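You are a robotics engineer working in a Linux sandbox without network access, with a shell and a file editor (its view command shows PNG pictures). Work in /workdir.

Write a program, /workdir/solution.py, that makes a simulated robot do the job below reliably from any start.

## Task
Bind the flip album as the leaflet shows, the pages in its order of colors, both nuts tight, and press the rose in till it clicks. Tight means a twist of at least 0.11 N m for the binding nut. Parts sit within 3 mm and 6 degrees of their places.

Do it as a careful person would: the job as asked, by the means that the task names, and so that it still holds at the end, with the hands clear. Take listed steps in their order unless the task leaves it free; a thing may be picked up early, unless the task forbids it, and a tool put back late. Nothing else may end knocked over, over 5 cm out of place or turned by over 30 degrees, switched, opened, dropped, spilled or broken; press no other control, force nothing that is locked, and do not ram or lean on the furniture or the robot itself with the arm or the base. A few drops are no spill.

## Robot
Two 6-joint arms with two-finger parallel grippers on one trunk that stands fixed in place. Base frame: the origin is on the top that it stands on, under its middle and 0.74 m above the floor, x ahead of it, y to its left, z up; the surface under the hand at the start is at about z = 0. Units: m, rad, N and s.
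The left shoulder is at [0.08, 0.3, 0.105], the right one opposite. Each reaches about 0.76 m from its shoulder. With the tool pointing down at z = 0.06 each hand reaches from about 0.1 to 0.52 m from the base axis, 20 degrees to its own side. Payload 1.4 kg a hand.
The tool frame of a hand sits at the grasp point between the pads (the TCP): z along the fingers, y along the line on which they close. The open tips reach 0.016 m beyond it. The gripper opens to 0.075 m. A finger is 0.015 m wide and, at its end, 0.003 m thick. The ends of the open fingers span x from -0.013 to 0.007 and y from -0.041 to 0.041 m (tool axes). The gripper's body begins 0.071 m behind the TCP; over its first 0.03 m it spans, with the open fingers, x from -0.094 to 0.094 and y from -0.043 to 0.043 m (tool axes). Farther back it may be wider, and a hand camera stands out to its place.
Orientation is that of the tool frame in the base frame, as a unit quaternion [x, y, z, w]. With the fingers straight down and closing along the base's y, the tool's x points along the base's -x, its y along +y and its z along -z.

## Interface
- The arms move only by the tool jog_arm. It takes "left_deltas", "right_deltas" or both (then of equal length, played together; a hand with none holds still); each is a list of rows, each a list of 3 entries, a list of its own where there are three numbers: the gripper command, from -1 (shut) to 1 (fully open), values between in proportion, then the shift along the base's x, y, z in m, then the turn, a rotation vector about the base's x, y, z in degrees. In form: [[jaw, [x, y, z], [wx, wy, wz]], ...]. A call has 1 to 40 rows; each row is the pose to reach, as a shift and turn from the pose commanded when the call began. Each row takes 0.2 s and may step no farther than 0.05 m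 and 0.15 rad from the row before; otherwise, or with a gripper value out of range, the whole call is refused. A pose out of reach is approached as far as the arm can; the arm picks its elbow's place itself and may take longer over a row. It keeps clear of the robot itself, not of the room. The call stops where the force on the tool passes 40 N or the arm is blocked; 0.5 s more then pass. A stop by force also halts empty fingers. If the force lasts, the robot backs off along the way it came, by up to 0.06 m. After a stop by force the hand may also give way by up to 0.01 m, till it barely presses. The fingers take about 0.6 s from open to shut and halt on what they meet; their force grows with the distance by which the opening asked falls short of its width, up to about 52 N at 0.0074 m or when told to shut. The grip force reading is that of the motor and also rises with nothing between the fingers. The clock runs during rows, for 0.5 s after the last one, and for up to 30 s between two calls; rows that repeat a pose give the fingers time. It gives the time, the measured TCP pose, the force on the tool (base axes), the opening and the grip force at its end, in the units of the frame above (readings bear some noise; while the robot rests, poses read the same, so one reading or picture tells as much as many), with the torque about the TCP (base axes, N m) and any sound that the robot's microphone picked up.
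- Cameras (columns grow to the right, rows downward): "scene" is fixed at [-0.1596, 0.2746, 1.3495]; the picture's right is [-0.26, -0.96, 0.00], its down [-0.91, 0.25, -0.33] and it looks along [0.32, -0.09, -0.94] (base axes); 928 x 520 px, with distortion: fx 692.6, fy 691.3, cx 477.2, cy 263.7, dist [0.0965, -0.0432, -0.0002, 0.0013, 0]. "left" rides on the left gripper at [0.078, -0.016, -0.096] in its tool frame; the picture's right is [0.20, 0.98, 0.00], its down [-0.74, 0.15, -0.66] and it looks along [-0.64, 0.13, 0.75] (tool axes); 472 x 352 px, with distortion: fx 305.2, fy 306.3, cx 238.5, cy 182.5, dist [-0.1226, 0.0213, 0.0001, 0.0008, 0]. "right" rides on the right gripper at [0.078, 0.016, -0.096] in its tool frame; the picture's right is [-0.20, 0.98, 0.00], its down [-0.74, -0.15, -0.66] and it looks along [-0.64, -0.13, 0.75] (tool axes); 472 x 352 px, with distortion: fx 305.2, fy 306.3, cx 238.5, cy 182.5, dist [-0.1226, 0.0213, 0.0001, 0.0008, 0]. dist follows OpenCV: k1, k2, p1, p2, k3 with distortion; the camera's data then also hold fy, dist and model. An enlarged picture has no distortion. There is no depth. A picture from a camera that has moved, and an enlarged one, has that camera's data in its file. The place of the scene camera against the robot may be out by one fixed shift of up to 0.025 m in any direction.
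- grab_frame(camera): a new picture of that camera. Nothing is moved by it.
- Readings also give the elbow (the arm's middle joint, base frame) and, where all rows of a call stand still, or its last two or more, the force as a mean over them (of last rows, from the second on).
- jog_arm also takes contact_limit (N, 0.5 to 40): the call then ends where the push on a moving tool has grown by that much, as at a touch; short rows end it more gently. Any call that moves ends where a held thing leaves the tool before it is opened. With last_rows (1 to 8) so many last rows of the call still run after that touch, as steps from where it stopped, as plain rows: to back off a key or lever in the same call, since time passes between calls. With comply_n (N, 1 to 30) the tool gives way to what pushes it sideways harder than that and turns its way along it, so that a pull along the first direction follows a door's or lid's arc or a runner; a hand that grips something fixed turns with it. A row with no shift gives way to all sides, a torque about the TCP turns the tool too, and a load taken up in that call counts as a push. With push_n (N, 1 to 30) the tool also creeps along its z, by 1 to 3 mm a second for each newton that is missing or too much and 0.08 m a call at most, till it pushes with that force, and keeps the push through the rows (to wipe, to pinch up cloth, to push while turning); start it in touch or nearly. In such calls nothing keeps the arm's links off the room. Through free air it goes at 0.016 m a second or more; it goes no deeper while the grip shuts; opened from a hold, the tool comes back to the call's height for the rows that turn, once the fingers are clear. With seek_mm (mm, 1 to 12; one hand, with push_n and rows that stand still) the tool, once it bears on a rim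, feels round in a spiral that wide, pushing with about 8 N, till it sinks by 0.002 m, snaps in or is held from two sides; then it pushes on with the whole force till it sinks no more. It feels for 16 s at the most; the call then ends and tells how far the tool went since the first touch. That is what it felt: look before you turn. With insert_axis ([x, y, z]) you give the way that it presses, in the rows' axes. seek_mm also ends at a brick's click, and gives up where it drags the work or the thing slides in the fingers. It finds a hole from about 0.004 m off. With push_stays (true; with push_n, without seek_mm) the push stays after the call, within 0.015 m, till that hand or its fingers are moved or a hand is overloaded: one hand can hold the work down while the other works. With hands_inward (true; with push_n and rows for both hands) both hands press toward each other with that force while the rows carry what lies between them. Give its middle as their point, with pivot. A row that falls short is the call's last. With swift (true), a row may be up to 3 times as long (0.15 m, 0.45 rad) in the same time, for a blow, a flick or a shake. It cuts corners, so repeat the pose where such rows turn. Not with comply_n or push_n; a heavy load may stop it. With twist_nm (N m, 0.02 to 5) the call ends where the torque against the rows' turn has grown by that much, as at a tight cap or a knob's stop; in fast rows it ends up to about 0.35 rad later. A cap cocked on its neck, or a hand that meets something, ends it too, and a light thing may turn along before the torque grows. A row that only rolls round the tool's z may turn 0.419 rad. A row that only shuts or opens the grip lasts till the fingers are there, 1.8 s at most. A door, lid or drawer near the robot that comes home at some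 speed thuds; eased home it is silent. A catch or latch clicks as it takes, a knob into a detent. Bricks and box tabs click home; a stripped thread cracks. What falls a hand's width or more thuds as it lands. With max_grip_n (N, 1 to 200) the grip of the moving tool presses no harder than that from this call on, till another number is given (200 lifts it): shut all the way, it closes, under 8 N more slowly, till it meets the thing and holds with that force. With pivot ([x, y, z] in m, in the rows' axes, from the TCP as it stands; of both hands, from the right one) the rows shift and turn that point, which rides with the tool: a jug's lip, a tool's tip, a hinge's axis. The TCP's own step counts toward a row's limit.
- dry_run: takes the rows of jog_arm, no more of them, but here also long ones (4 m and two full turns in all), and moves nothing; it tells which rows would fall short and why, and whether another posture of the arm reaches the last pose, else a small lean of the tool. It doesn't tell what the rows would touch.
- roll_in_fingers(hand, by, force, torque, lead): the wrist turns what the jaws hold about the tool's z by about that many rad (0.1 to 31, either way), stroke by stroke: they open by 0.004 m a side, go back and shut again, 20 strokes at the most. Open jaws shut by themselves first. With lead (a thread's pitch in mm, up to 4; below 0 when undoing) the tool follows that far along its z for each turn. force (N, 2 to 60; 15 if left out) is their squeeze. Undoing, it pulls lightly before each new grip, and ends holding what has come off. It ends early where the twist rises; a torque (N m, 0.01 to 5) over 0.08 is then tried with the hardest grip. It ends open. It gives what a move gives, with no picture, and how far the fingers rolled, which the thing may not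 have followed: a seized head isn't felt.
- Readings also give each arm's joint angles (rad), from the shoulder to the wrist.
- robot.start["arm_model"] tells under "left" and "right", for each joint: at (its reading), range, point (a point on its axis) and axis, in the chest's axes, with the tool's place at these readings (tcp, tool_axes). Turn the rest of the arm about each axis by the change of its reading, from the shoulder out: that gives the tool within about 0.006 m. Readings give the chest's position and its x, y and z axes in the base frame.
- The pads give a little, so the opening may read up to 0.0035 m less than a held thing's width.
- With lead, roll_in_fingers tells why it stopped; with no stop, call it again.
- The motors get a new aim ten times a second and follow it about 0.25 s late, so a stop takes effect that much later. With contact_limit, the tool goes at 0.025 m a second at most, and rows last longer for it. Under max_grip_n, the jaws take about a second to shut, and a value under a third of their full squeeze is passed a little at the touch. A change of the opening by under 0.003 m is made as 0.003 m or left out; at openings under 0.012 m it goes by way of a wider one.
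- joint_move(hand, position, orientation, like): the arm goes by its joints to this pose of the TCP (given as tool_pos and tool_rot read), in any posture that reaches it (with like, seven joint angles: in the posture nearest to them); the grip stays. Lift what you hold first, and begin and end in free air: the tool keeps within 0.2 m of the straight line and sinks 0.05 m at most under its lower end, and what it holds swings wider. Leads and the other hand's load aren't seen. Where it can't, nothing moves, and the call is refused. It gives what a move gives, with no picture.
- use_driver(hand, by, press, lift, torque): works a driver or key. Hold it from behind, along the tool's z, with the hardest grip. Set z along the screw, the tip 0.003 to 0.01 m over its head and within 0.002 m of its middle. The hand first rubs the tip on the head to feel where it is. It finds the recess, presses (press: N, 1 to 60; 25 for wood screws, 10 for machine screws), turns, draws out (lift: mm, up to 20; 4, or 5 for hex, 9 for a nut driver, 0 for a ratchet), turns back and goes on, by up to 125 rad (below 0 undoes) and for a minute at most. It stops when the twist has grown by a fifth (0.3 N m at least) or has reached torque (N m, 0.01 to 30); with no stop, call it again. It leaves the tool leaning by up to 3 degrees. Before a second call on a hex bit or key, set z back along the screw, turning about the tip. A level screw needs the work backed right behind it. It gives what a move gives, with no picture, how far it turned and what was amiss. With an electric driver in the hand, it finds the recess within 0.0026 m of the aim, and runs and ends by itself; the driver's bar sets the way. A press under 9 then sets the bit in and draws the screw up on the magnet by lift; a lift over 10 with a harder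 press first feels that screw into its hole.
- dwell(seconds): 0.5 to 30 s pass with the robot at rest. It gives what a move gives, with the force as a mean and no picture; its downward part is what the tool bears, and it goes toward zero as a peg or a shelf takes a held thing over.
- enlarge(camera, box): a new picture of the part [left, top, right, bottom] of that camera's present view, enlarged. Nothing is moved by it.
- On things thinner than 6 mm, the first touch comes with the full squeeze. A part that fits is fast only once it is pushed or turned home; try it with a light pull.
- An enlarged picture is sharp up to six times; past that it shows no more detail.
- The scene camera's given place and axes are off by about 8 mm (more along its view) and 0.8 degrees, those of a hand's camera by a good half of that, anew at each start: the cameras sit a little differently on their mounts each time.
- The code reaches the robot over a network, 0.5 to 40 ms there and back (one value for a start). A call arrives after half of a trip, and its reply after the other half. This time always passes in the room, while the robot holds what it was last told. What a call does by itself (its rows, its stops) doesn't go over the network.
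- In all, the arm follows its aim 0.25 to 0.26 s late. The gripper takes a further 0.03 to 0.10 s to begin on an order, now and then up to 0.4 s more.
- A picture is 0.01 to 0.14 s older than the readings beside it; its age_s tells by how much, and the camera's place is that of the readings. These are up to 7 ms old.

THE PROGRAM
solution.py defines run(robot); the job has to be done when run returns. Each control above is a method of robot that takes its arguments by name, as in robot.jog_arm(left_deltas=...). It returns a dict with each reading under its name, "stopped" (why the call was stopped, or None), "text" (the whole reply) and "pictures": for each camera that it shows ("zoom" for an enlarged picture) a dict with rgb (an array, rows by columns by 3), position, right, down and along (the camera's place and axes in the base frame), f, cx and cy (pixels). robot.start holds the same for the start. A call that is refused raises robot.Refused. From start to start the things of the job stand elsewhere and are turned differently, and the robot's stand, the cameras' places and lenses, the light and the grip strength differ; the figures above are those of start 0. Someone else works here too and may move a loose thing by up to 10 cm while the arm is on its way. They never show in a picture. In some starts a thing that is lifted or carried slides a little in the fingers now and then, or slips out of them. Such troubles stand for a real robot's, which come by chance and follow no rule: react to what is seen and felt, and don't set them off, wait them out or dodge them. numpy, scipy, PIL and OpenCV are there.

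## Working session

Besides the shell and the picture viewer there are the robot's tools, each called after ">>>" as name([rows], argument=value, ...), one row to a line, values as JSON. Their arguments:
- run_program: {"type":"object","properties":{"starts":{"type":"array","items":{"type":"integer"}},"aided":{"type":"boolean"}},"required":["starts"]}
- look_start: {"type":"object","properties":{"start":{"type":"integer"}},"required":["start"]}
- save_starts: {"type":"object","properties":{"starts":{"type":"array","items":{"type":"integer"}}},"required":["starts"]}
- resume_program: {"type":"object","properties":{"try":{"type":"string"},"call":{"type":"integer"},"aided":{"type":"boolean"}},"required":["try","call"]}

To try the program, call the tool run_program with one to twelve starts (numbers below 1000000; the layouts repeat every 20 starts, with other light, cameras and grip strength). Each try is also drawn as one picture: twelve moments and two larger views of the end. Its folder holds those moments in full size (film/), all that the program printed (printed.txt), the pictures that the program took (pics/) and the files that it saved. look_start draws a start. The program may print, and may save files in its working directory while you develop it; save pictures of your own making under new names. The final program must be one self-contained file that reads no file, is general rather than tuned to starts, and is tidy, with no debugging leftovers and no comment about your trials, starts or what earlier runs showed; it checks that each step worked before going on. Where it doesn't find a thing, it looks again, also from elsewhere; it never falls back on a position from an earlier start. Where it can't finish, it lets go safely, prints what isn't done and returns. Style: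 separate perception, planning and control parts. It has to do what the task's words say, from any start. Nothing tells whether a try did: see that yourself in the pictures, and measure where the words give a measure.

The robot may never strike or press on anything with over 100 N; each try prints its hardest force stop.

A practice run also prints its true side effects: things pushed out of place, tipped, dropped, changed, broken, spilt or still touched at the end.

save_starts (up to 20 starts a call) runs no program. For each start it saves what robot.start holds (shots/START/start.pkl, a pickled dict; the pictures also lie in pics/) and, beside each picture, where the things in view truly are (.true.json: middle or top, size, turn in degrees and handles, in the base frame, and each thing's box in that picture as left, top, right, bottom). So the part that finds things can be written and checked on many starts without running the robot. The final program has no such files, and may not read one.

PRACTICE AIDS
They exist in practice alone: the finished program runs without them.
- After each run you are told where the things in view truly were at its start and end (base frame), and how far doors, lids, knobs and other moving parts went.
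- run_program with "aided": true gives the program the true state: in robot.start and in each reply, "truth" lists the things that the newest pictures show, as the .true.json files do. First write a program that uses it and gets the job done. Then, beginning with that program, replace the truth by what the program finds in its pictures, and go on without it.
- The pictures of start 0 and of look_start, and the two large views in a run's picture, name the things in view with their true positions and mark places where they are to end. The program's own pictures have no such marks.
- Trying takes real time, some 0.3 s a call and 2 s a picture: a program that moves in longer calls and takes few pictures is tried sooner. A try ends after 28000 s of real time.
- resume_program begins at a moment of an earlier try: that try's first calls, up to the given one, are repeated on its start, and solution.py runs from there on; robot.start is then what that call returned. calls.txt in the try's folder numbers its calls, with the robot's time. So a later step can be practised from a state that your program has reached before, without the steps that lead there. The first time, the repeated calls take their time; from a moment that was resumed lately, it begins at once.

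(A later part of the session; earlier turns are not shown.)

```bash
cd /workdir; cat src/g_control.py src/j_place.py src/k_stack.py
```

```text
# ----------------------------------------------------------------------------------------------- control

class Arm:
    """Moves one arm by its calibrated model, makes up for the friction of its joints and takes its pictures."""

    LAG = np.array([5, 9, 12, 7, 8, 7]) * 1e-3
    GIVE = 0.9 * MM

    def __init__(self, robot, side):
        self.robot, self.side = robot, side
        self.chain, self.sounds = CalibratedChain(robot.start, side), []
        self.note(robot.start)
        self.given_mount = inverse(self.reading) @ View(robot.start["pictures"][side]).reported
        self.mount = self.given_mount
        self.aim, self.goal, self.sense, self.doubt = self.reading, self.joints, np.zeros(6), 0.9
        self.jaw, self.held, self.parked = FULL_OPENING, None, True
        self.views = weakref.WeakSet()

    def note(self, reply):
        self.reply = reply
        self.reading = pose(Rotation.from_quat(reply[self.side + "_tool_rot"]).as_matrix(), reply[self.side + "_tool_pos"])
        coarse = np.array(reply[self.side + "_joint angles"])[Chain.USED]
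        self.joints = 0.3 * coarse + 0.7 * self.chain.plain.nearest(self.reading, coarse, spare=-0.2)[0]
        self.opening = reply[self.side + "_opening"]
        self.sounds += [str(reply["heard"])] if reply.get("heard") else []
        self.force, self.torque = (np.array(reply[self.side + name]) for name in ("_wrist_force", "_wrist_torque"))

    @property
    def hand(self):
        return self.chain.hand(self.joints)

    def look(self):
        return self.adopt(View(self.robot.grab_frame(camera=self.side)["pictures"][self.side]))

    def look_closely(self, view, target, size):
        """An enlarged picture of what lies round a point that the present view shows."""
        whole = np.array([view.width, view.height])
        half = whole / 2 * np.clip(size * view.focal[1] / view.height / apply(inverse(view.camera), target)[2], 1 / 6, 0.7)
        low = np.clip(view.project(target) - half, 0, whole - 2 * half)
        box = [int(value) for value in (*low, *(low + 2 * half))]
        return self.adopt(View(self.robot.enlarge(camera=self.side, box=box)["pictures"]["zoom"]))

    def adopt(self, view):
        view.joints, view.opening = self.joints, self.opening
        self.views.add(view)
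        self.update(view)
        return view

    def update(self, view):
        view.camera = self.chain.hand(view.joints) @ self.mount
        view.hide_fingers(self.mount)

    def commands(self, path, pace=1):
        """Poses that lead each joint by its lag, close enough together to be rows."""
        poses = [self.aim]
        for joints in path:
            step = joints - self.goal
            self.sense = np.where(np.abs(step) > 0.0012, np.sign(step), self.sense)
            self.goal = joints
            last, target = poses[-1], self.chain.plain.hand(joints + self.LAG * self.sense)
            gap = pose_vector(inverse(last) @ target)
            count = int(max(length(gap[:3]) / 0.048, length(gap[3:]) / 0.145) / pace) + 1
            poses += [between(last, target, (index + 1) / count) for index in range(count)]
        return poses[1:]

    def row(self, aim):
        return [2 * self.jaw / FULL_OPENING - 1, (aim[:3, 3] - self.aim[:3, 3]).tolist(),
                (turn_vector(aim[:3, :3] @ self.aim[:3, :3].T) / DEG).tolist()]

    def jog(self, rows, aim, **options):
        """Tells whether the rows, which end at the aim, ran without a stop."""
        self.note(self.robot.jog_arm(**{self.side + "_deltas": rows}, **options))
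        self.aim, self.parked = aim, False
        arrived = not self.reply["stopped"] and "out of reach" not in self.reply["text"]
        if not arrived:
            self.lose_aim()
        return arrived

    def follow(self, path, free=True, **options):
        """Runs through joint angles; tells whether it got to the end without a stop."""
        pace = 2 if options.get("swift") else 1
        poses = self.commands(path[::-pace][::-1] or [self.goal], pace)
        for first in range(0, len(poses), 40):
            part = poses[first:first + 40]
            if not self.jog([self.row(aim) for aim in part], part[-1], **options):
                return False
        if free:
            self.aim = between(self.aim, self.chain.plain.hand(self.joints + self.LAG * self.sense), self.doubt)
            self.doubt = max(0.3, 0.6 * self.doubt)
        return True

    def lose_aim(self):
        """The robot has set a new aim by itself; the next free moves will show where."""
        self.aim, self.goal, self.sense, self.doubt = self.reading, self.joints, np.zeros(6), 0.9

    def rebase(self):
        """Makes the next move start from where the hand is, not from where it was sent."""
        self.goal = self.joints
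        self.aim = self.chain.plain.hand(self.joints + self.LAG * self.sense)

    def try_out(self, path):
        rows = [self.row(self.chain.plain.hand(joints)) for joints in path[::-1][::len(path) // 40 + 1][::-1]]
        try:
            return self.robot.dry_run(**{self.side + "_deltas": rows})["text"]
        except self.robot.Refused:
            return ""

    def travel(self, joints, points, obstacles, height=SAFE_HEIGHT, **options):
        """Takes the best way that the robot's own body leaves free; tells whether it arrived."""
        for path in routes(self.chain, self.goal, joints, points, obstacles, height):
            if "would meet" not in self.try_out(path):
                return self.follow(path + [joints] * (4 if options else 1), **options)
        return False

    def holds(self, width):
        return abs(self.opening - width + 1.2 * MM) < 3 * MM

    def slide(self, hand, step=10 * MM, lever=0.1, **options):
        return self.follow(straight_line(self.chain, self.goal, hand, step, lever), **options)

    def ease_to(self, hand, run_up=9 * MM, stages=3):
        """Comes to a pose from above in stages, each joint moving one way only, and corrects the aim after each."""
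        joints = self.chain.nearest(hand, self.goal, spare=0.015)[0]
        way = joints - self.chain.nearest(raised(hand, run_up), joints, spare=0.015)[0]
        way = np.where(np.abs(way) > 0.003, np.sign(way), 1) * np.maximum(np.abs(way), 0.009)
        path = straight_line(self.chain, self.goal, self.chain.hand(joints - 1.4 * way), 15 * MM)
        for left in np.linspace(1, 0, stages + 1):
            self.doubt = max(self.doubt, 0.6)
            if not self.follow(path + [joints - left * way] * 2):
                return False
            path = []
        return True

    def settle(self, hand, tolerance=1.0 * MM, **approach):
        """Tells whether the hand came to a pose closely enough; its height counts half."""
        for _ in range(3):
            if not self.ease_to(hand, **approach):
                return False
            if gap_between(raised(self.hand, (hand[2, 3] - self.hand[2, 3]) / 2), hand) < tolerance:
                return True
        return gap_between(self.hand, hand) < 3 * tolerance

    def lower(self, distance, overtravel=3 * MM, step=3 * MM, **options):
        """Goes on straight down from where the hand is; it may come to rest on something."""
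        self.rebase()
        goal = raised(self.hand, -distance)
        extra = 0.0
        while self.slide(raised(goal, -extra), step, free=False, **options):
            missing = self.hand[2, 3] - goal[2, 3]
            if missing < 0.4 * MM or extra >= overtravel:
                return True
            extra = min(extra + missing + 0.3 * MM, overtravel)
        return False

    def touch_down(self):
        """Goes down till the hand or its load meets something."""
        self.lower(self.hand[2, 3] - TIP, overtravel=0, step=5 * MM, contact_limit=6)

    def roll(self, axis, angle, sink=0.0, **options):
        """Turns clockwise about the vertical through a point of the hand, then stands still for a steady reading."""
        self.rebase()
        path = roll_about(self.chain, self.joints, axis, angle, sink)
        return self.follow(path + path[-1:] * 2, free=False, **options)

    def press(self, force, seconds, **options):
        """Pushes along the fingers. The robot moves its aim for that, and leaves it there."""
        return self.jog([self.row(self.aim)] * round(seconds / 0.2), self.aim, push_n=force, **options)

    def stop_pressing(self):
        """Takes the aim back along the force on the hand till that is gone."""
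        for _ in range(4):
            if length(self.force) > 2.5:
                aim = shifted(self.aim, self.force * self.GIVE)
                self.jog([self.row(aim)] * 2, aim)
        self.lose_aim()

    def set_jaw(self, opening, force=None):
        """Moves the fingers, with the joints' lead taken back so that the hand stays where it is."""
        self.goal, self.sense = self.joints, np.zeros(6)
        aim = self.commands([self.goal])[-1]
        rows = [self.row(aim)]
        self.jaw = float(np.clip(opening, 0, FULL_OPENING))
        self.jog(rows + [self.row(aim)] * 3, aim, **({} if force is None else {"max_grip_n": force}))


# ----------------------------------------------------------------------------------------------- the job

POSTS_PRIOR = pose_information(1.5 * MM, 1.5 * MM, 0.4 * MM, 0.1 * DEG, 0.1 * DEG, 0.4 * DEG)


class Workplace:
    """Keeps the album at its site on the mat, where the left arm works on it."""

    def __init__(self, lookout):
        self.lookout, self.world, self.arm = lookout, lookout.world, lookout.arms[0]
        self.album = self.world.named("back")[0]
        self.site = album_site(self.world, self.arm.chain)
        self.handler = Handler(lookout, self.site[:3, 3])

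    def is_in_the_way(self, thing):
        boards = Obstacles([box for other in self.world.things if isinstance(other, Flat) for box in other.boxes()])
        return (boards.clearance(apply(thing.place, thing.model.points)) < 1.5 * MM
                or Obstacles(Album(self.site).boxes()).clearance(thing.position[None]) < 28 * MM)

    def clear_the_way(self):
        """Takes small parts off the boards and off the album's site."""
        for thing in self.world.things:
            for _ in range(3):
                if isinstance(thing, Round) and self.is_in_the_way(thing):
                    self.handler.rearrange(thing)

    def view_album(self):
        """A picture from just above the album, along its spine."""
        arm, album = self.arm, self.album
        hand = levelled(album.place) @ pose(hand_rotation(0), (-28 * MM, 0, album.height + 32 * MM))
        joints = arm.chain.solve(hand)
        self.lookout.make_room_for(arm)
        if arm.hand[2, 3] < hand[2, 3] - 2 * MM:
            arm.slide(raised(arm.hand, hand[2, 3] - arm.hand[2, 3]), lever=0.03)
        arm.jaw = FULL_OPENING
        if joints is not None and arm.travel(joints, hand_points(FULL_OPENING), self.world.obstacles(album), height=0.07):
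            return arm.look()
        return self.lookout.look_at(arm, album.position) or arm.look()

    def find_album(self):
        for _ in range(4):
            view = self.view_album()
            if self.lookout.sight(self.arm, self.album, view):
                return view
            if not self.lookout.spot(self.arm, self.album, view):
                self.lookout.locate(self.album)
        raise Unfinished("cannot make out how the album lies")

    def is_at_site(self):
        offset = pose_vector(inverse(self.site) @ self.album.place)
        return (length(offset[:2]) < 30 * MM and abs(offset[2]) < 3.5 * MM
                and length(offset[3:5]) < 4 * DEG and abs(offset[5]) < 20 * DEG)

    def set_up(self):
        """Brings the album to its site unless it lies there."""
        def suits(grip):
            return self.handler.reaches(self.arm, self.site @ grip.hand, grip.opening, self.album)

        def is_done():
            self.find_album()
            return self.is_at_site()

        if not self.is_at_site():
            self.handler.bring(self.album, suits, lambda grip: self.handler.put(self.arm, self.album, self.site, grip), is_done)

    def check_posts(self, thing):
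        """Measures a held thing, and corrects the album's place from what shows of it beside that; gives the picture."""
        view = self.handler.check_held(self.arm, thing)
        fit = self.album.fit(view, inverse(view.camera) @ self.album.place, (5, 3, 2), self.hidden_by(thing, view),
                             information=POSTS_PRIOR)
        say("posts", fit.share, fit.count, self.album.share_of_posts(fit), pose_vector(inverse(self.album.place) @ fit.world))
        if not ((fit.count > 15 and fit.share > 0.45) or (fit.count > 6 and self.album.share_of_posts(fit) > 0.55)):
            raise Setback
        self.album.place = fit.world
        return view

    def hidden_by(self, thing, view):
        """What the hand and the thing in it hide of a picture."""
        hidden = view.hidden.copy()
        view.hide(apply(inverse(self.arm.mount) @ self.arm.held, thing.model.points), 4, hidden)
        return hidden

    def was_delivered(self, thing):
        """Whether a thing was let go over the album. If not, the album is looked for anew."""
        if length((thing.position - self.album.position)[:2]) < 70 * MM:
            return True
        self.find_album()
        return False

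    def view_with(self, expected, from_afar=False):
        """Looks at the album as it should be now, and gives the picture."""
        view = (from_afar and self.lookout.look_at(self.arm, self.album.position, 0.24)) or self.view_album()
        if self.lookout.sight(self.arm, expected, view) or self.lookout.spot(self.arm, expected, view):
            self.album.place = expected.place
        return view

    def touch(self, point):
        """Sets the tips of the shut fingers on a point of the album."""
        arm = self.arm
        hand = self.album.place @ tips_at(hand_rotation(0), *point)
        above = raised(hand, max(self.album.height - point[2], 0) + 8 * MM)
        arm.set_jaw(0)
        arm.slide(raised(above, 15 * MM), step=15 * MM)
        arm.settle(above, 1.0 * MM, stages=1)
        arm.lower(arm.hand[2, 3] - hand[2, 3], overtravel=3 * MM, step=4 * MM)


class Step:
    """A part of the job, done at the workplace."""

    def __init__(self, work):
        self.work, self.world, self.arm, self.album, self.handler = work, work.world, work.arm, work.album, work.handler


ON_POSTS_PRIOR = pose_information(0.7 * MM, 0.7 * MM, 5 * MM, 2 * DEG, 5 * DEG, 0.5 * DEG)


class Stacking(Step):
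    """Threads the boards onto the album's posts."""

    def seat_for(self, thing, grip):
        """How a board held with a grip is to lie in the album's frame, or None where the arm cannot do that."""
        album, seat = self.album, self.album.seat(thing.model, 0)
        for way in [seat, seat @ flat_pose(0, 0, 0, np.pi)] if thing.name == "spacer" else [seat]:
            hand = raised(album.place @ way, album.top) @ grip.hand
            if self.handler.reaches(self.arm, hand, grip.opening, album, thing, lift=POST_TOP + 14 * MM - album.top):
                return way
        return None

    def thread(self, thing, grip):
        """Brings a held board onto the posts and lets it go just above its place."""
        arm, album, board, seat = self.arm, self.album, thing.model, self.seat_for(thing, grip)

        def over(z, y=0.0):
            return album.place @ shifted(seat, (0, y, z))

        def hole_heights():
            return apply(inverse(over(POST_TOP)) @ arm.hand @ arm.held, board.holes())[:, 2]

        def offs():
            return (apply(inverse(over(POST_TOP)) @ arm.hand @ arm.held, board.holes()) - board.holes()).ravel() * 1e3

        self.handler.carry(arm, thing, over(POST_TOP + 12 * MM, -45 * MM) @ grip.hand, SAFE_HEIGHT)
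        for _ in range(7):
            self.work.check_posts(thing)
            arm.settle(over(POST_TOP + 4 * MM) @ inverse(arm.held), 0.7 * MM, stages=1)
            say("   hover", offs())
            arm.lower(hole_heights().max() + 7 * MM, overtravel=0)
            self.handler.check_held(arm, thing, strictly=False)
            say("   in", offs())
            if hole_heights().max() < -3.8 * MM:
                break
            say("MISSED", thing.name)
            arm.slide(raised(arm.hand, 20 * MM), step=5 * MM)
            arm.slide(over(POST_TOP + 12 * MM, -45 * MM) @ inverse(arm.held))
        else:
            raise Setback
        floor = album.position[2] + album.top + (4.5 if board.name == "spacer" else 0.5) * MM
        arm.lower(lowest(arm.hand, hand_points(board.width)) - floor, overtravel=0, step=4 * MM)
        say("   down", offs() + np.tile([0, 0, POST_TOP - album.top], 2) * 1e3)
        arm.set_jaw(board.width + 10 * MM)
        thing.place, arm.held = over(album.top), None

    def height_over_seat(self, thing, view):
        """How far a board on the posts stands above its seat; None unless the picture shows it on them."""
        seat, holes = self.album.place @ self.album.seat(thing.model, self.album.top), thing.model.holes()
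        for guess in (seat, *(seat @ pose(turn(EY * lean * DEG), EZ * 10 * MM) for lean in (-6, 0, 6))):
            fit = thing.fit(view, inverse(view.camera) @ guess, (8, 5, 3, 2), information=ON_POSTS_PRIOR)
            offsets = apply(inverse(seat) @ fit.world, holes) - holes
            say("layer", thing.name, fit.share, fit.count, offsets.ravel() * 1e3, tilt_of(fit.world) / DEG)
            if fit.share > 0.58 and np.abs(offsets[:, :2]).max() < 3.5 * MM and looks_right(view, thing.model, fit.seen):
                return np.abs(offsets[:, 2]).max()
        return None

    def is_stacked(self, thing):
        """Looks at the album; tells whether the board lies flat on it with the posts through its holes."""
        if not self.work.was_delivered(thing):
            return False
        doubts = 0
        while doubts < 4:
            stacked = self.album.with_layer(thing.model)
            height = self.height_over_seat(thing, self.work.view_with(stacked, from_afar=doubts == 2))
            if height is not None and height < 4 * MM:
                return True
            if height is not None:
                say("PRESS", thing.name)
                self.work.touch((-8 * MM, HOLE_Y, stacked.top))
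            doubts += 1 if height else 2
        thing.lost = True
        return False

    def stack(self, name):
        thing = max(self.world.named(name), key=lambda thing: thing.position[1])
        self.handler.bring(thing, lambda grip: self.seat_for(thing, grip) is not None,
                           lambda grip: self.thread(thing, grip), lambda: self.is_stacked(thing), self.work.set_up)
        self.album.layers = self.album.with_layer(thing.model).layers
        self.world.things.remove(thing)
```

```bash
cd /workdir; cat src/l_fit.py src/m_nuts.py src/y_job.py src/z_main.py dev/hooks.py dev/m1.py dev/build.sh dev/n8.py
```

```text
class Fitting(Step):
    """Brings a round part to its seat on top of the album. foot is where its lowest point is to be."""

    PLAY, LEAN = 7 * MM, 20 * DEG

    def seat_for(self, thing, grip, foot):
        """How a part held with a grip is to stand in the album's frame, or None where the arm cannot do that."""
        if grip.pitch > 38 * DEG:
            return None
        bearing = self.arm.chain.bearing(apply(self.album.place, foot)) - yaw_of(self.album.place)
        for swing in sorted(range(-105, 106, 15), key=lambda swing: abs(swing + 60)):
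            seat = flat_pose(*(foot - EZ * thing.model.foot), bearing + swing * DEG + np.pi - yaw_of(grip.hand))
            if self.handler.reaches(self.arm, raised(self.album.place @ seat @ grip.hand, 2 * MM), thing.model.width + 6 * MM,
                                    thing, lift=25 * MM, room=1 * MM):
                return seat
        return None

    def measure(self, thing):
        self.work.check_posts(thing)

    def hover(self, thing, grip, seat, offset):
        """Measures a held part and the album, then holds the part upright at an offset from a seat."""
        arm, foot = self.arm, EZ * thing.model.foot
        above = raised(self.album.place @ seat @ grip.hand, offset[2] + 18 * MM)
        self.handler.carry(arm, thing, shifted(above, -above[:3, 0] * (1, 1, 0) * 6 * MM), SAFE_HEIGHT)
        self.measure(thing)
        lean = np.cross((arm.hand @ arm.held)[:3, 2], EZ)
        hand = pose(turn(lean * (length(lean) > 4 * DEG)) @ arm.hand[:3, :3])
        goal = apply(self.album.place, apply(seat, foot) + offset)
        arm.settle(shifted(hand, goal - apply(hand @ arm.held, foot)), 0.6 * MM, stages=1)
        say("   hover", self.foot_offset(thing, seat) * 1e3, "aim", offset * 1e3)

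    def foot_offset(self, thing, seat):
        foot = EZ * thing.model.foot
        return apply(inverse(self.album.place) @ self.arm.hand @ self.arm.held, foot) - apply(seat, foot)

    def release(self, thing, seat):
        thing.place = self.album.place @ seat
        self.handler.let_go(self.arm, thing.model.width + 7 * MM)

    def is_seated(self, thing, foot):
        """Looks at the album; tells whether the part stands upright at its seat."""
        if not self.work.was_delivered(thing):
            return False
        seat = pose(None, foot - EZ * thing.model.foot)
        view = self.work.view_with(self.album.with_fitting(thing.model, seat))
        thing.place = goal = self.album.place @ seat
        if not self.work.lookout.sight(self.arm, thing, view):
            self.work.lookout.locate(thing)
        say("seated", thing.name, (thing.position - goal[:3, 3]) * 1e3, tilt_of(thing.place) / DEG)
        return length((thing.position - goal[:3, 3])[:2]) < self.PLAY and tilt_of(thing.place) < self.LEAN

    def bring(self, thing, foot, deliver):
        self.handler.bring(thing, lambda grip: self.seat_for(thing, grip, foot) is not None,
                           lambda grip: deliver(thing, grip, self.seat_for(thing, grip, foot)),
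                           lambda: self.is_seated(thing, foot), self.work.set_up)

    def book(self, thing, foot):
        """From now on the part counts as one with the album."""
        self.album.fittings.append((thing.model, pose(None, foot - EZ * thing.model.foot)))
        self.world.things.remove(thing)


class Screwing(Fitting):
    """Puts a nut on a post and screws it down, stroke by stroke.

    Toward the end of the thread the hand presses on the nut, so that the light album cannot turn along.
    """

    THREAD_START = 47.5 * MM
    HALF_WAY = 45 * MM
    SWING = 2.05
    FREE_STROKES = 6
    OPENING = 38 * MM
    TIGHT = 0.11
    PUSH = 20
    ALBUM_PRIOR = pose_information(3 * MM, 3 * MM, 1 * MM, 0.2 * DEG, 0.2 * DEG, 5 * DEG)
    POST_PRIOR = pose_information(1 * MM, 1 * MM, 0.02 * MM, 0.01 * DEG, 0.01 * DEG, 0.01 * DEG)

    def __init__(self, work, hole):
        super().__init__(work)
        self.hole, self.idle_torques, self.twists, self.short_steps = hole, [], [0.0] * 7, 0

    @property
    def head(self):
        return apply(self.album.place, self.hole + EZ * (self.HALF_WAY - NUT.foot))

    @property
    def stroke_start(self):
        return pose(hand_rotation(self.arm.chain.bearing(self.head) + self.SWING), self.head + EZ * (TIP - 5 * MM))

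    @property
    def swing_left(self):
        return wrap(yaw_of(self.arm.hand) - np.pi - self.arm.chain.bearing(self.head)) + self.SWING

    def measure(self, thing):
        """Goes by the post itself where that shows, as the cover has play on it."""
        view, post = self.work.check_posts(thing), self.album.place @ pose(None, self.hole)
        view = self.arm.look_closely(view, apply(post, EZ * POST_TOP), 30 * MM)
        hidden = self.work.hidden_by(thing, view)
        fit = fit_edges(view, lambda at, reach: match_outline(view, [POST_THREAD], at, reach, hidden=hidden),
                        inverse(view.camera) @ post, (6, 4, 3, 2), information=self.POST_PRIOR)
        say("post", fit.share, fit.count, pose_vector(inverse(post) @ fit.world), noted(view, fit))
        if fit.share > 0.65 and fit.count > 6:
            self.album.place = fit.world @ pose(None, -self.hole)

    def drop_on_post(self, nut, grip, seat):
        arm, search = self.arm, Search(yaw_of(seat @ grip.hand), 0.8 * MM, 0.45 * MM)
        arm.set_jaw(0, 30)
        for _ in range(10):
            self.hover(nut, grip, seat, search.best() + EZ * (POST_TOP + 3 * MM - self.THREAD_START))
            arm.lower(self.foot_offset(nut, seat)[2], overtravel=1 * MM, step=2 * MM)
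            offset = self.foot_offset(nut, seat)
            self.handler.check_held(arm, nut, strictly=False)
            say("   in", offset * 1e3, "along", -offset @ turn(EZ * yaw_of(seat @ grip.hand)) * 1e3, "then", self.foot_offset(nut, seat) * 1e3, arm.force)
            if self.foot_offset(nut, seat)[2] < 3 * MM:
                return self.release(nut, seat)
            say("MISSED", nut.name)
            search.miss(offset)
            arm.slide(raised(arm.hand, 20 * MM), step=5 * MM)
        raise Setback

    def take_nut(self, force):
        """Winds the wrist back, looks where the album lies and grips the nut. Gives its axis in the hand's frame, or None."""
        arm, album = self.arm, self.album
        joints = arm.chain.solve(raised(self.stroke_start, 22 * MM))
        arm.jaw = self.OPENING
        if joints is None or not arm.travel(joints, hand_points(arm.jaw), self.world.obstacles(album), height=0.07, swift=True):
            return None
        view = arm.look()
        fit = album.fit(view, inverse(view.camera) @ album.place, (10, 7, 5, 3, 2), information=self.ALBUM_PRIOR)
        say("album", fit.share, fit.count, pose_vector(inverse(album.place) @ fit.world), nut_truth(arm.robot))
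        if fit.share < 0.6 or fit.spread > 1.0 * MM:
            return None
        album.place = levelled(fit.world, MAT_TOP)
        if not arm.settle(raised(self.stroke_start, 13 * MM), 2 * MM, stages=1, run_up=5 * MM):
            return None
        arm.lower(arm.hand[2, 3] - self.stroke_start[2, 3], overtravel=1.5 * MM)
        say("   off", pose_vector(inverse(self.stroke_start) @ arm.hand))
        checkpoint("stroke")
        arm.set_jaw(0, force)
        return apply(inverse(arm.hand), self.head) * (1, 0, 1) if arm.holds(NUT.width) else None

    def is_tight(self):
        """Whether the twist has been well above the mark a few times, or above it so often that something must slip."""
        highest = np.sort(self.twists)
        return highest[-3:].mean() > 1.6 * self.TIGHT or highest[-7:].mean() > 1.3 * self.TIGHT

    def turn_pressing(self, axis):
        """One stroke in steps, which get short where the twist rises."""
        arm, height = self.arm, self.arm.hand[2, 3]
        while self.swing_left > 0.12 and height - arm.hand[2, 3] < 9 * MM and not self.is_tight():
            if arm.force[2] < 0.7 * self.PUSH:
                arm.press(self.PUSH, 1.0)
            if self.short_steps:
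                arm.roll(axis, 0.15, push_n=self.PUSH)
            elif arm.roll(axis, min(self.swing_left, 1.38), push_n=self.PUSH, twist_nm=0.15):
                self.idle_torques.append(arm.torque[2])
            else:
                self.short_steps = 4
                continue
            self.twists.append(arm.torque[2] - np.median(self.idle_torques + [0.06, 0.06]))
            self.short_steps = 3 if self.twists[-1] > 0.08 else max(self.short_steps - 1, 0)
            say("   roll", self.swing_left, "tw", arm.torque[2], self.twists[-1], arm.force, arm.opening, (arm.hand[2, 3] - height) * 1e3,
                (arm.look(), nut_truth(arm.robot))[1] if self.short_steps else "")
        arm.stop_pressing()
        say("   eased", arm.force, (arm.hand[2, 3] - height) * 1e3)

    def screw_down(self):
        arm, strokes = self.arm, 0
        for _ in range(20):
            free = strokes < self.FREE_STROKES
            axis = self.take_nut(25 if free else 200)
            if axis is not None:
                strokes += 1
                if free:
                    arm.roll(axis, self.swing_left, sink=8 * MM, swift=True)
                else:
                    self.turn_pressing(axis)
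            arm.set_jaw(self.OPENING)
            say("   open", arm.force, (arm.hand[2, 3] - self.stroke_start[2, 3]) * 1e3)
            arm.slide(raised(arm.hand, max(self.stroke_start[2, 3] + 22 * MM - arm.hand[2, 3], 0)))
            if self.is_tight():
                return
            if axis is None:
                self.work.find_album()
                self.work.set_up()
        raise Unfinished("the nut does not get tight")

    def fasten(self):
        nut = min(self.world.named("nut"), key=lambda nut: self.arm.chain.radius(nut.position))
        self.bring(nut, self.hole + EZ * self.THREAD_START, self.drop_on_post)
        self.book(nut, self.hole + EZ * self.HALF_WAY)
        checkpoint("nut on")
        self.screw_down()
        self.work.find_album()


class Decorating(Fitting):
    """Sets the rose into its hole in the front cover and presses it home."""

    PLAY, LEAN = 15 * MM, 40 * DEG
    PEG, YIELD = 4 * MM, 0.06 * MM

    @property
    def has_clicked(self):
        return any(word in sound for sound in self.arm.sounds for word in ("snap", "click"))

    def press(self, hardest):
        for force in (7, 12, hardest):
            if not self.has_clicked:
                self.arm.press(force, 1.4)
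                say("   press", force, self.arm.force, self.arm.hand[2, 3] * 1e3, self.arm.sounds)

    def feel_distance(self, rose, seat):
        """Corrects the rose's distance from the camera, now that its peg is known to bear on the cover."""
        arm = self.arm
        self.handler.check_held(arm, rose, strictly=False)
        sight = arm.held[:3, 3] - arm.mount[:3, 3]
        sunk = self.PEG - self.YIELD * arm.force[2] - self.foot_offset(rose, seat)[2]
        arm.held = shifted(arm.held, sight * sunk / (arm.hand[2, :3] @ sight))
        say("   felt", sunk * 1e3, self.foot_offset(rose, seat) * 1e3, arm.held[:3, 3] * 1e3)

    def insert(self, rose, grip, seat):
        """Lets go of the rose only once it has clicked."""
        arm, search = self.arm, Search(yaw_of(seat @ grip.hand), 1.0 * MM, 0.6 * MM)
        arm.sounds.clear()
        arm.set_jaw(0, 18)
        for attempt in range(10):
            self.hover(rose, grip, seat, search.best() + EZ * (self.PEG + 3 * MM))
            arm.lower(self.foot_offset(rose, seat)[2] - 2 * MM, overtravel=0, step=1.5 * MM)
            say("   in", self.foot_offset(rose, seat) * 1e3, arm.force)
            self.press(16 + attempt)
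            if self.has_clicked:
                arm.stop_pressing()
                return self.release(rose, seat)
            self.feel_distance(rose, seat)
            search.miss(self.foot_offset(rose, seat))
            tips_clear = lowest(inverse(self.album.place) @ arm.hand, hand_points(ROSE.width)) - self.album.top > self.PEG - 1 * MM
            arm.stop_pressing()
            arm.slide(raised(arm.hand, 15 * MM), step=5 * MM)
            if not tips_clear:
                break
        raise Setback

    def decorate(self):
        rose, foot = self.world.named("rose")[0], apply(self.album.layers[-1][1], ROSE_HOLE)
        self.bring(rose, foot, self.insert)
        self.book(rose, foot)

    def is_seated(self, thing, foot):
        return super().is_seated(thing, foot) and self.has_clicked


class Job:
    """The steps in their order, and what is left of them."""

    def __init__(self, robot):
        self.arms = [Arm(robot, "left"), Arm(robot, "right")]
        self.lookout = Lookout(self.arms, World())
        self.work = None
        self.steps = ([("find the parts", self.prepare, ())]
                      + [(f"stack the {name}" + " page" * (name in PAGE_ORDER) + " cover" * (name == "front"), self.stack, (name,))
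                         for name in LAYERS]
                      + [("tighten a nut", self.fasten, (hole,)) for hole in BOARDS["back"].holes()]
                      + [("press the rose in", self.decorate, ())])

    def prepare(self):
        self.lookout.survey()
        self.work = Workplace(self.lookout)
        checkpoint("surveyed")
        self.work.clear_the_way()

    def stack(self, name):
        Stacking(self.work).stack(name)

    def fasten(self, hole):
        Screwing(self.work, hole).fasten()

    def decorate(self):
        Decorating(self.work).decorate()

    def do(self):
        while self.steps:
            title, step, arguments = self.steps[0]
            checkpoint(title)
            step(*arguments)
            self.steps.pop(0)

    def withdraw(self):
        """Sets down whatever a hand still holds, and takes both hands away."""
        for arm in self.arms:
            if arm.held is not None:
                arm.touch_down()
            if not arm.parked:
                arm.stop_pressing()
                arm.set_jaw(arm.opening + 12 * MM)
                arm.slide(raised(arm.hand, max(0.11 - arm.hand[2, 3], 0)), lever=0.03)
                self.lookout.park(arm)


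def run(robot):
    job = Job(robot)
    try:
        job.do()
        print("The album is bound, both nuts are tight and the rose has clicked in.")
    except (Unfinished, robot.Refused) as trouble:
        print(f"Stopped: {trouble}. Not done: " + ", ".join(title for title, _, _ in job.steps) + ".")
    finally:
        job.withdraw()
import pickle, traceback, time, os
LOG=open('log.txt','w');PICS=[0]
def fmt(x):
    if isinstance(x,np.ndarray):
        if x.shape==(6,) and getattr(fmt,'pose',True) and np.abs(x[:3]).max()<.05: return '(%.1f %.1f %.1f | %.1f %.1f %.1f)'%(*x[:3]*1e3,*x[3:]/DEG)
        return '['+' '.join('%.4g'%round(v,4 if np.abs(x).max()<.7 else 1) for v in x.ravel())+']'
    if isinstance(x,(float,np.floating)): return '%.4g'%x
    return str(x)
def say(*a):
    LOG.write('c%d '%CALLS[0]+' '.join(fmt(x) for x in a)+'\n');LOG.flush()
JOB=[None];CALLS=[0];KEEP=[False];RECORD=[];JOGS=[]
class Spy:
    def __init__(s,robot): s._r=robot;s.start=robot.start;s.Refused=robot.Refused;s.truth={}
    def __getattr__(s,name):
        f=getattr(s._r,name)
        def g(**k):
            r=f(**k);CALLS[0]+=1
            if name=='dry_run':
                if 'every row is in reach' not in r['text']: say('   dry',r['text'][:330].replace('\n',' '))
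                return r
            if name not in('grab_frame','enlarge'): JOGS.append((CALLS[0],name,k,{a:b for a,b in r.items() if a not in('pictures','truth','text')}))
            extra={a:b for a,b in r.items() if a not in s.start and a not in('taken','truth') and 'times;' not in a and 'allow' not in a and 'mean' not in a}
            if r['stopped'] or extra: say('!!',name,r['stopped'],str(extra)[:400])
            if 'truth' in r and r.get('pictures'): s.truth=r['truth']
            return r
        return g
_look=Arm.adopt
def look(self,v):
    v=_look(self,v);v.call=CALLS[0];RECORD.append(dict(call=CALLS[0],jpg=cv2.imencode('.png',v.rgb)[1] if KEEP[0] else None,lens=(v.focal,v.centre,v.dist),side=self.side,joints=v.joints,opening=v.opening,camera=v.camera,mount=self.mount,errors=self.chain.errors,held=self.held,fits=[],truth=self.robot.truth));v.record=RECORD[-1];return v
Arm.adopt=look
_fit=Thing.fit
def fit(self,view,*a,**k):
    f=_fit(self,view,*a,**k);m=f.matches
    view.record['fits'].append(dict(name=type(self).__name__+':'+self.model.name,px=view.pixels(apply(f.seen,m.points)),good=f.good,expected=m.expected,seen=f.seen,start=a[0],share=f.share,hidden=None));return f
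Thing.fit=fit
_ft=fit_turned
def fit_turned(view,part,point,known=()):
    f=_ft(view,part,point,known);m=f.matches
    view.record['fits'].append(dict(name=part.name,px=view.pixels(apply(f.seen,m.points)),good=f.good,expected=m.expected,seen=f.seen,start=point,share=f.share,hidden=None));return f
def guarded(robot,body):
    job=JOB[0]=Job(Spy(robot))
    try: body(job)
    except Exception:
        t=traceback.format_exc();say(t);print(t[-300:])
    pickle.dump(RECORD,open('record.pkl','wb'));pickle.dump(({a:b for a,b in robot.start.items() if a not in('pictures','truth')},JOGS),open('jogs.pkl','wb'))
    return job
import sys,types,io,base64,zlib
_m=types.ModuleType('sol');sys.modules['sol']=_m
for _k,_v in list(globals().items()):
    if isinstance(_v,type) and _v.__module__ in('<run_path>','__main__','builtins') and _k[0].isupper():
        try: _v.__module__='sol';setattr(_m,_k,_v)
        except TypeError: pass
def _models():
    d=dict(BOARDS);d.update({k:globals()[k] for k in('NUT','ROSE') if k in globals()});return d
class _P(pickle.Pickler):
    def persistent_id(s,o):
        if isinstance(o,Spy): return 'robot'
        if isinstance(o,weakref.WeakSet): return 'weak'
        if isinstance(o,(View,Fit)): return 'none'
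        for k,v in _models().items():
            if o is v: return k
class _U(pickle.Unpickler):
    def persistent_load(s,k): return {'robot':s.spy,'weak':weakref.WeakSet(),'none':None,**_models()}[k]
def checkpoint(tag=''):
    with open('state_%d.pkl'%CALLS[0],'wb') as f: _P(f).dump(JOB[0])
    say('== checkpoint',tag)
def resumed(robot,path,body):
    spy=Spy(robot);u=_U(open(path,'rb'));u.spy=spy;job=JOB[0]=u.load();CALLS[0]=int(path.split('_')[-1][:-4])
    try: body(job)
    except Exception:
        t=traceback.format_exc();say(t);print(t[-200:])
    pickle.dump(RECORD,open('record.pkl','wb'));pickle.dump(({a:b for a,b in robot.start.items() if a not in('pictures','truth')},JOGS),open('jogs.pkl','wb'))
    return job
def nut_truth(r):
    B=[t for t in r.truth if t['name']=='back cover']
    if not B: return ''
    B=B[0];s='album %s %d t%d'%(B['centre'][:2],B['yaw'],B['tilt'])
    for t in sorted(r.truth,key=lambda t:-t['centre'][0]):
        if t['name'] in('binding nut','paper rose') and t['foot_top_z'][0]>.04:
            d=turn(-EZ*B['yaw']*DEG)@(np.array(t['centre'])-B['centre'])*1e3
            s+=' | %s (%.0f %.0f) z%.0f rel %d t%d'%(t['name'][-4:],d[0],d[1],t['foot_top_z'][0]*1e3,(t['yaw']-B['yaw'])%360,t['tilt'])
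    return s
def noted(view,f):
    m=f.matches;view.record['fits'].append(dict(name='post',px=view.pixels(apply(f.seen,m.points)),good=f.good,expected=m.expected,seen=f.seen,start=None,share=f.share,hidden=None));return ''
def body(job):
    try: job.do();print('DONE');say('DONE')
    finally:
        try:
            if job.work and job.work.album.fittings: say('final',nut_truth(job.work.arm.robot))
        finally: job.withdraw()
def run(robot):
    guarded(robot,body)
#!/bin/bash
cd /workdir; if [ -z "$1" ]; then cat src/[a-z]_*.py > solution.py; else cat src/[a-y]_*.py dev/hooks.py $1 > solution.py; fi; python3 -m py_compile solution.py && wc -l solution.py
def release(self,thing,seat):
    say('HIT');print('hit')
    raise Unfinished('x')
def body(job):
    s=Screwing(job.work,BOARDS['back'].holes()[0])
    nut=min(job.work.world.named("nut"), key=lambda nut: s.arm.chain.radius(nut.position))
    s.bring(nut, s.hole+EZ*s.THREAD_START, s.drop_on_post);print('ok',nut_truth(s.arm.robot))
    s.book(nut,s.hole+EZ*s.HALF_WAY)
    s=Screwing(job.work,BOARDS['back'].holes()[1])
    nut=job.work.world.named("nut")[0]
    s.bring(nut, s.hole+EZ*s.THREAD_START, s.drop_on_post);print('ok',nut_truth(s.arm.robot))
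    s.book(nut,s.hole+EZ*s.HALF_WAY)
    job.decorate();print('ok',nut_truth(s.arm.robot))
def run(robot): resumed(robot,'/workdir/runs/STATE',body)
```

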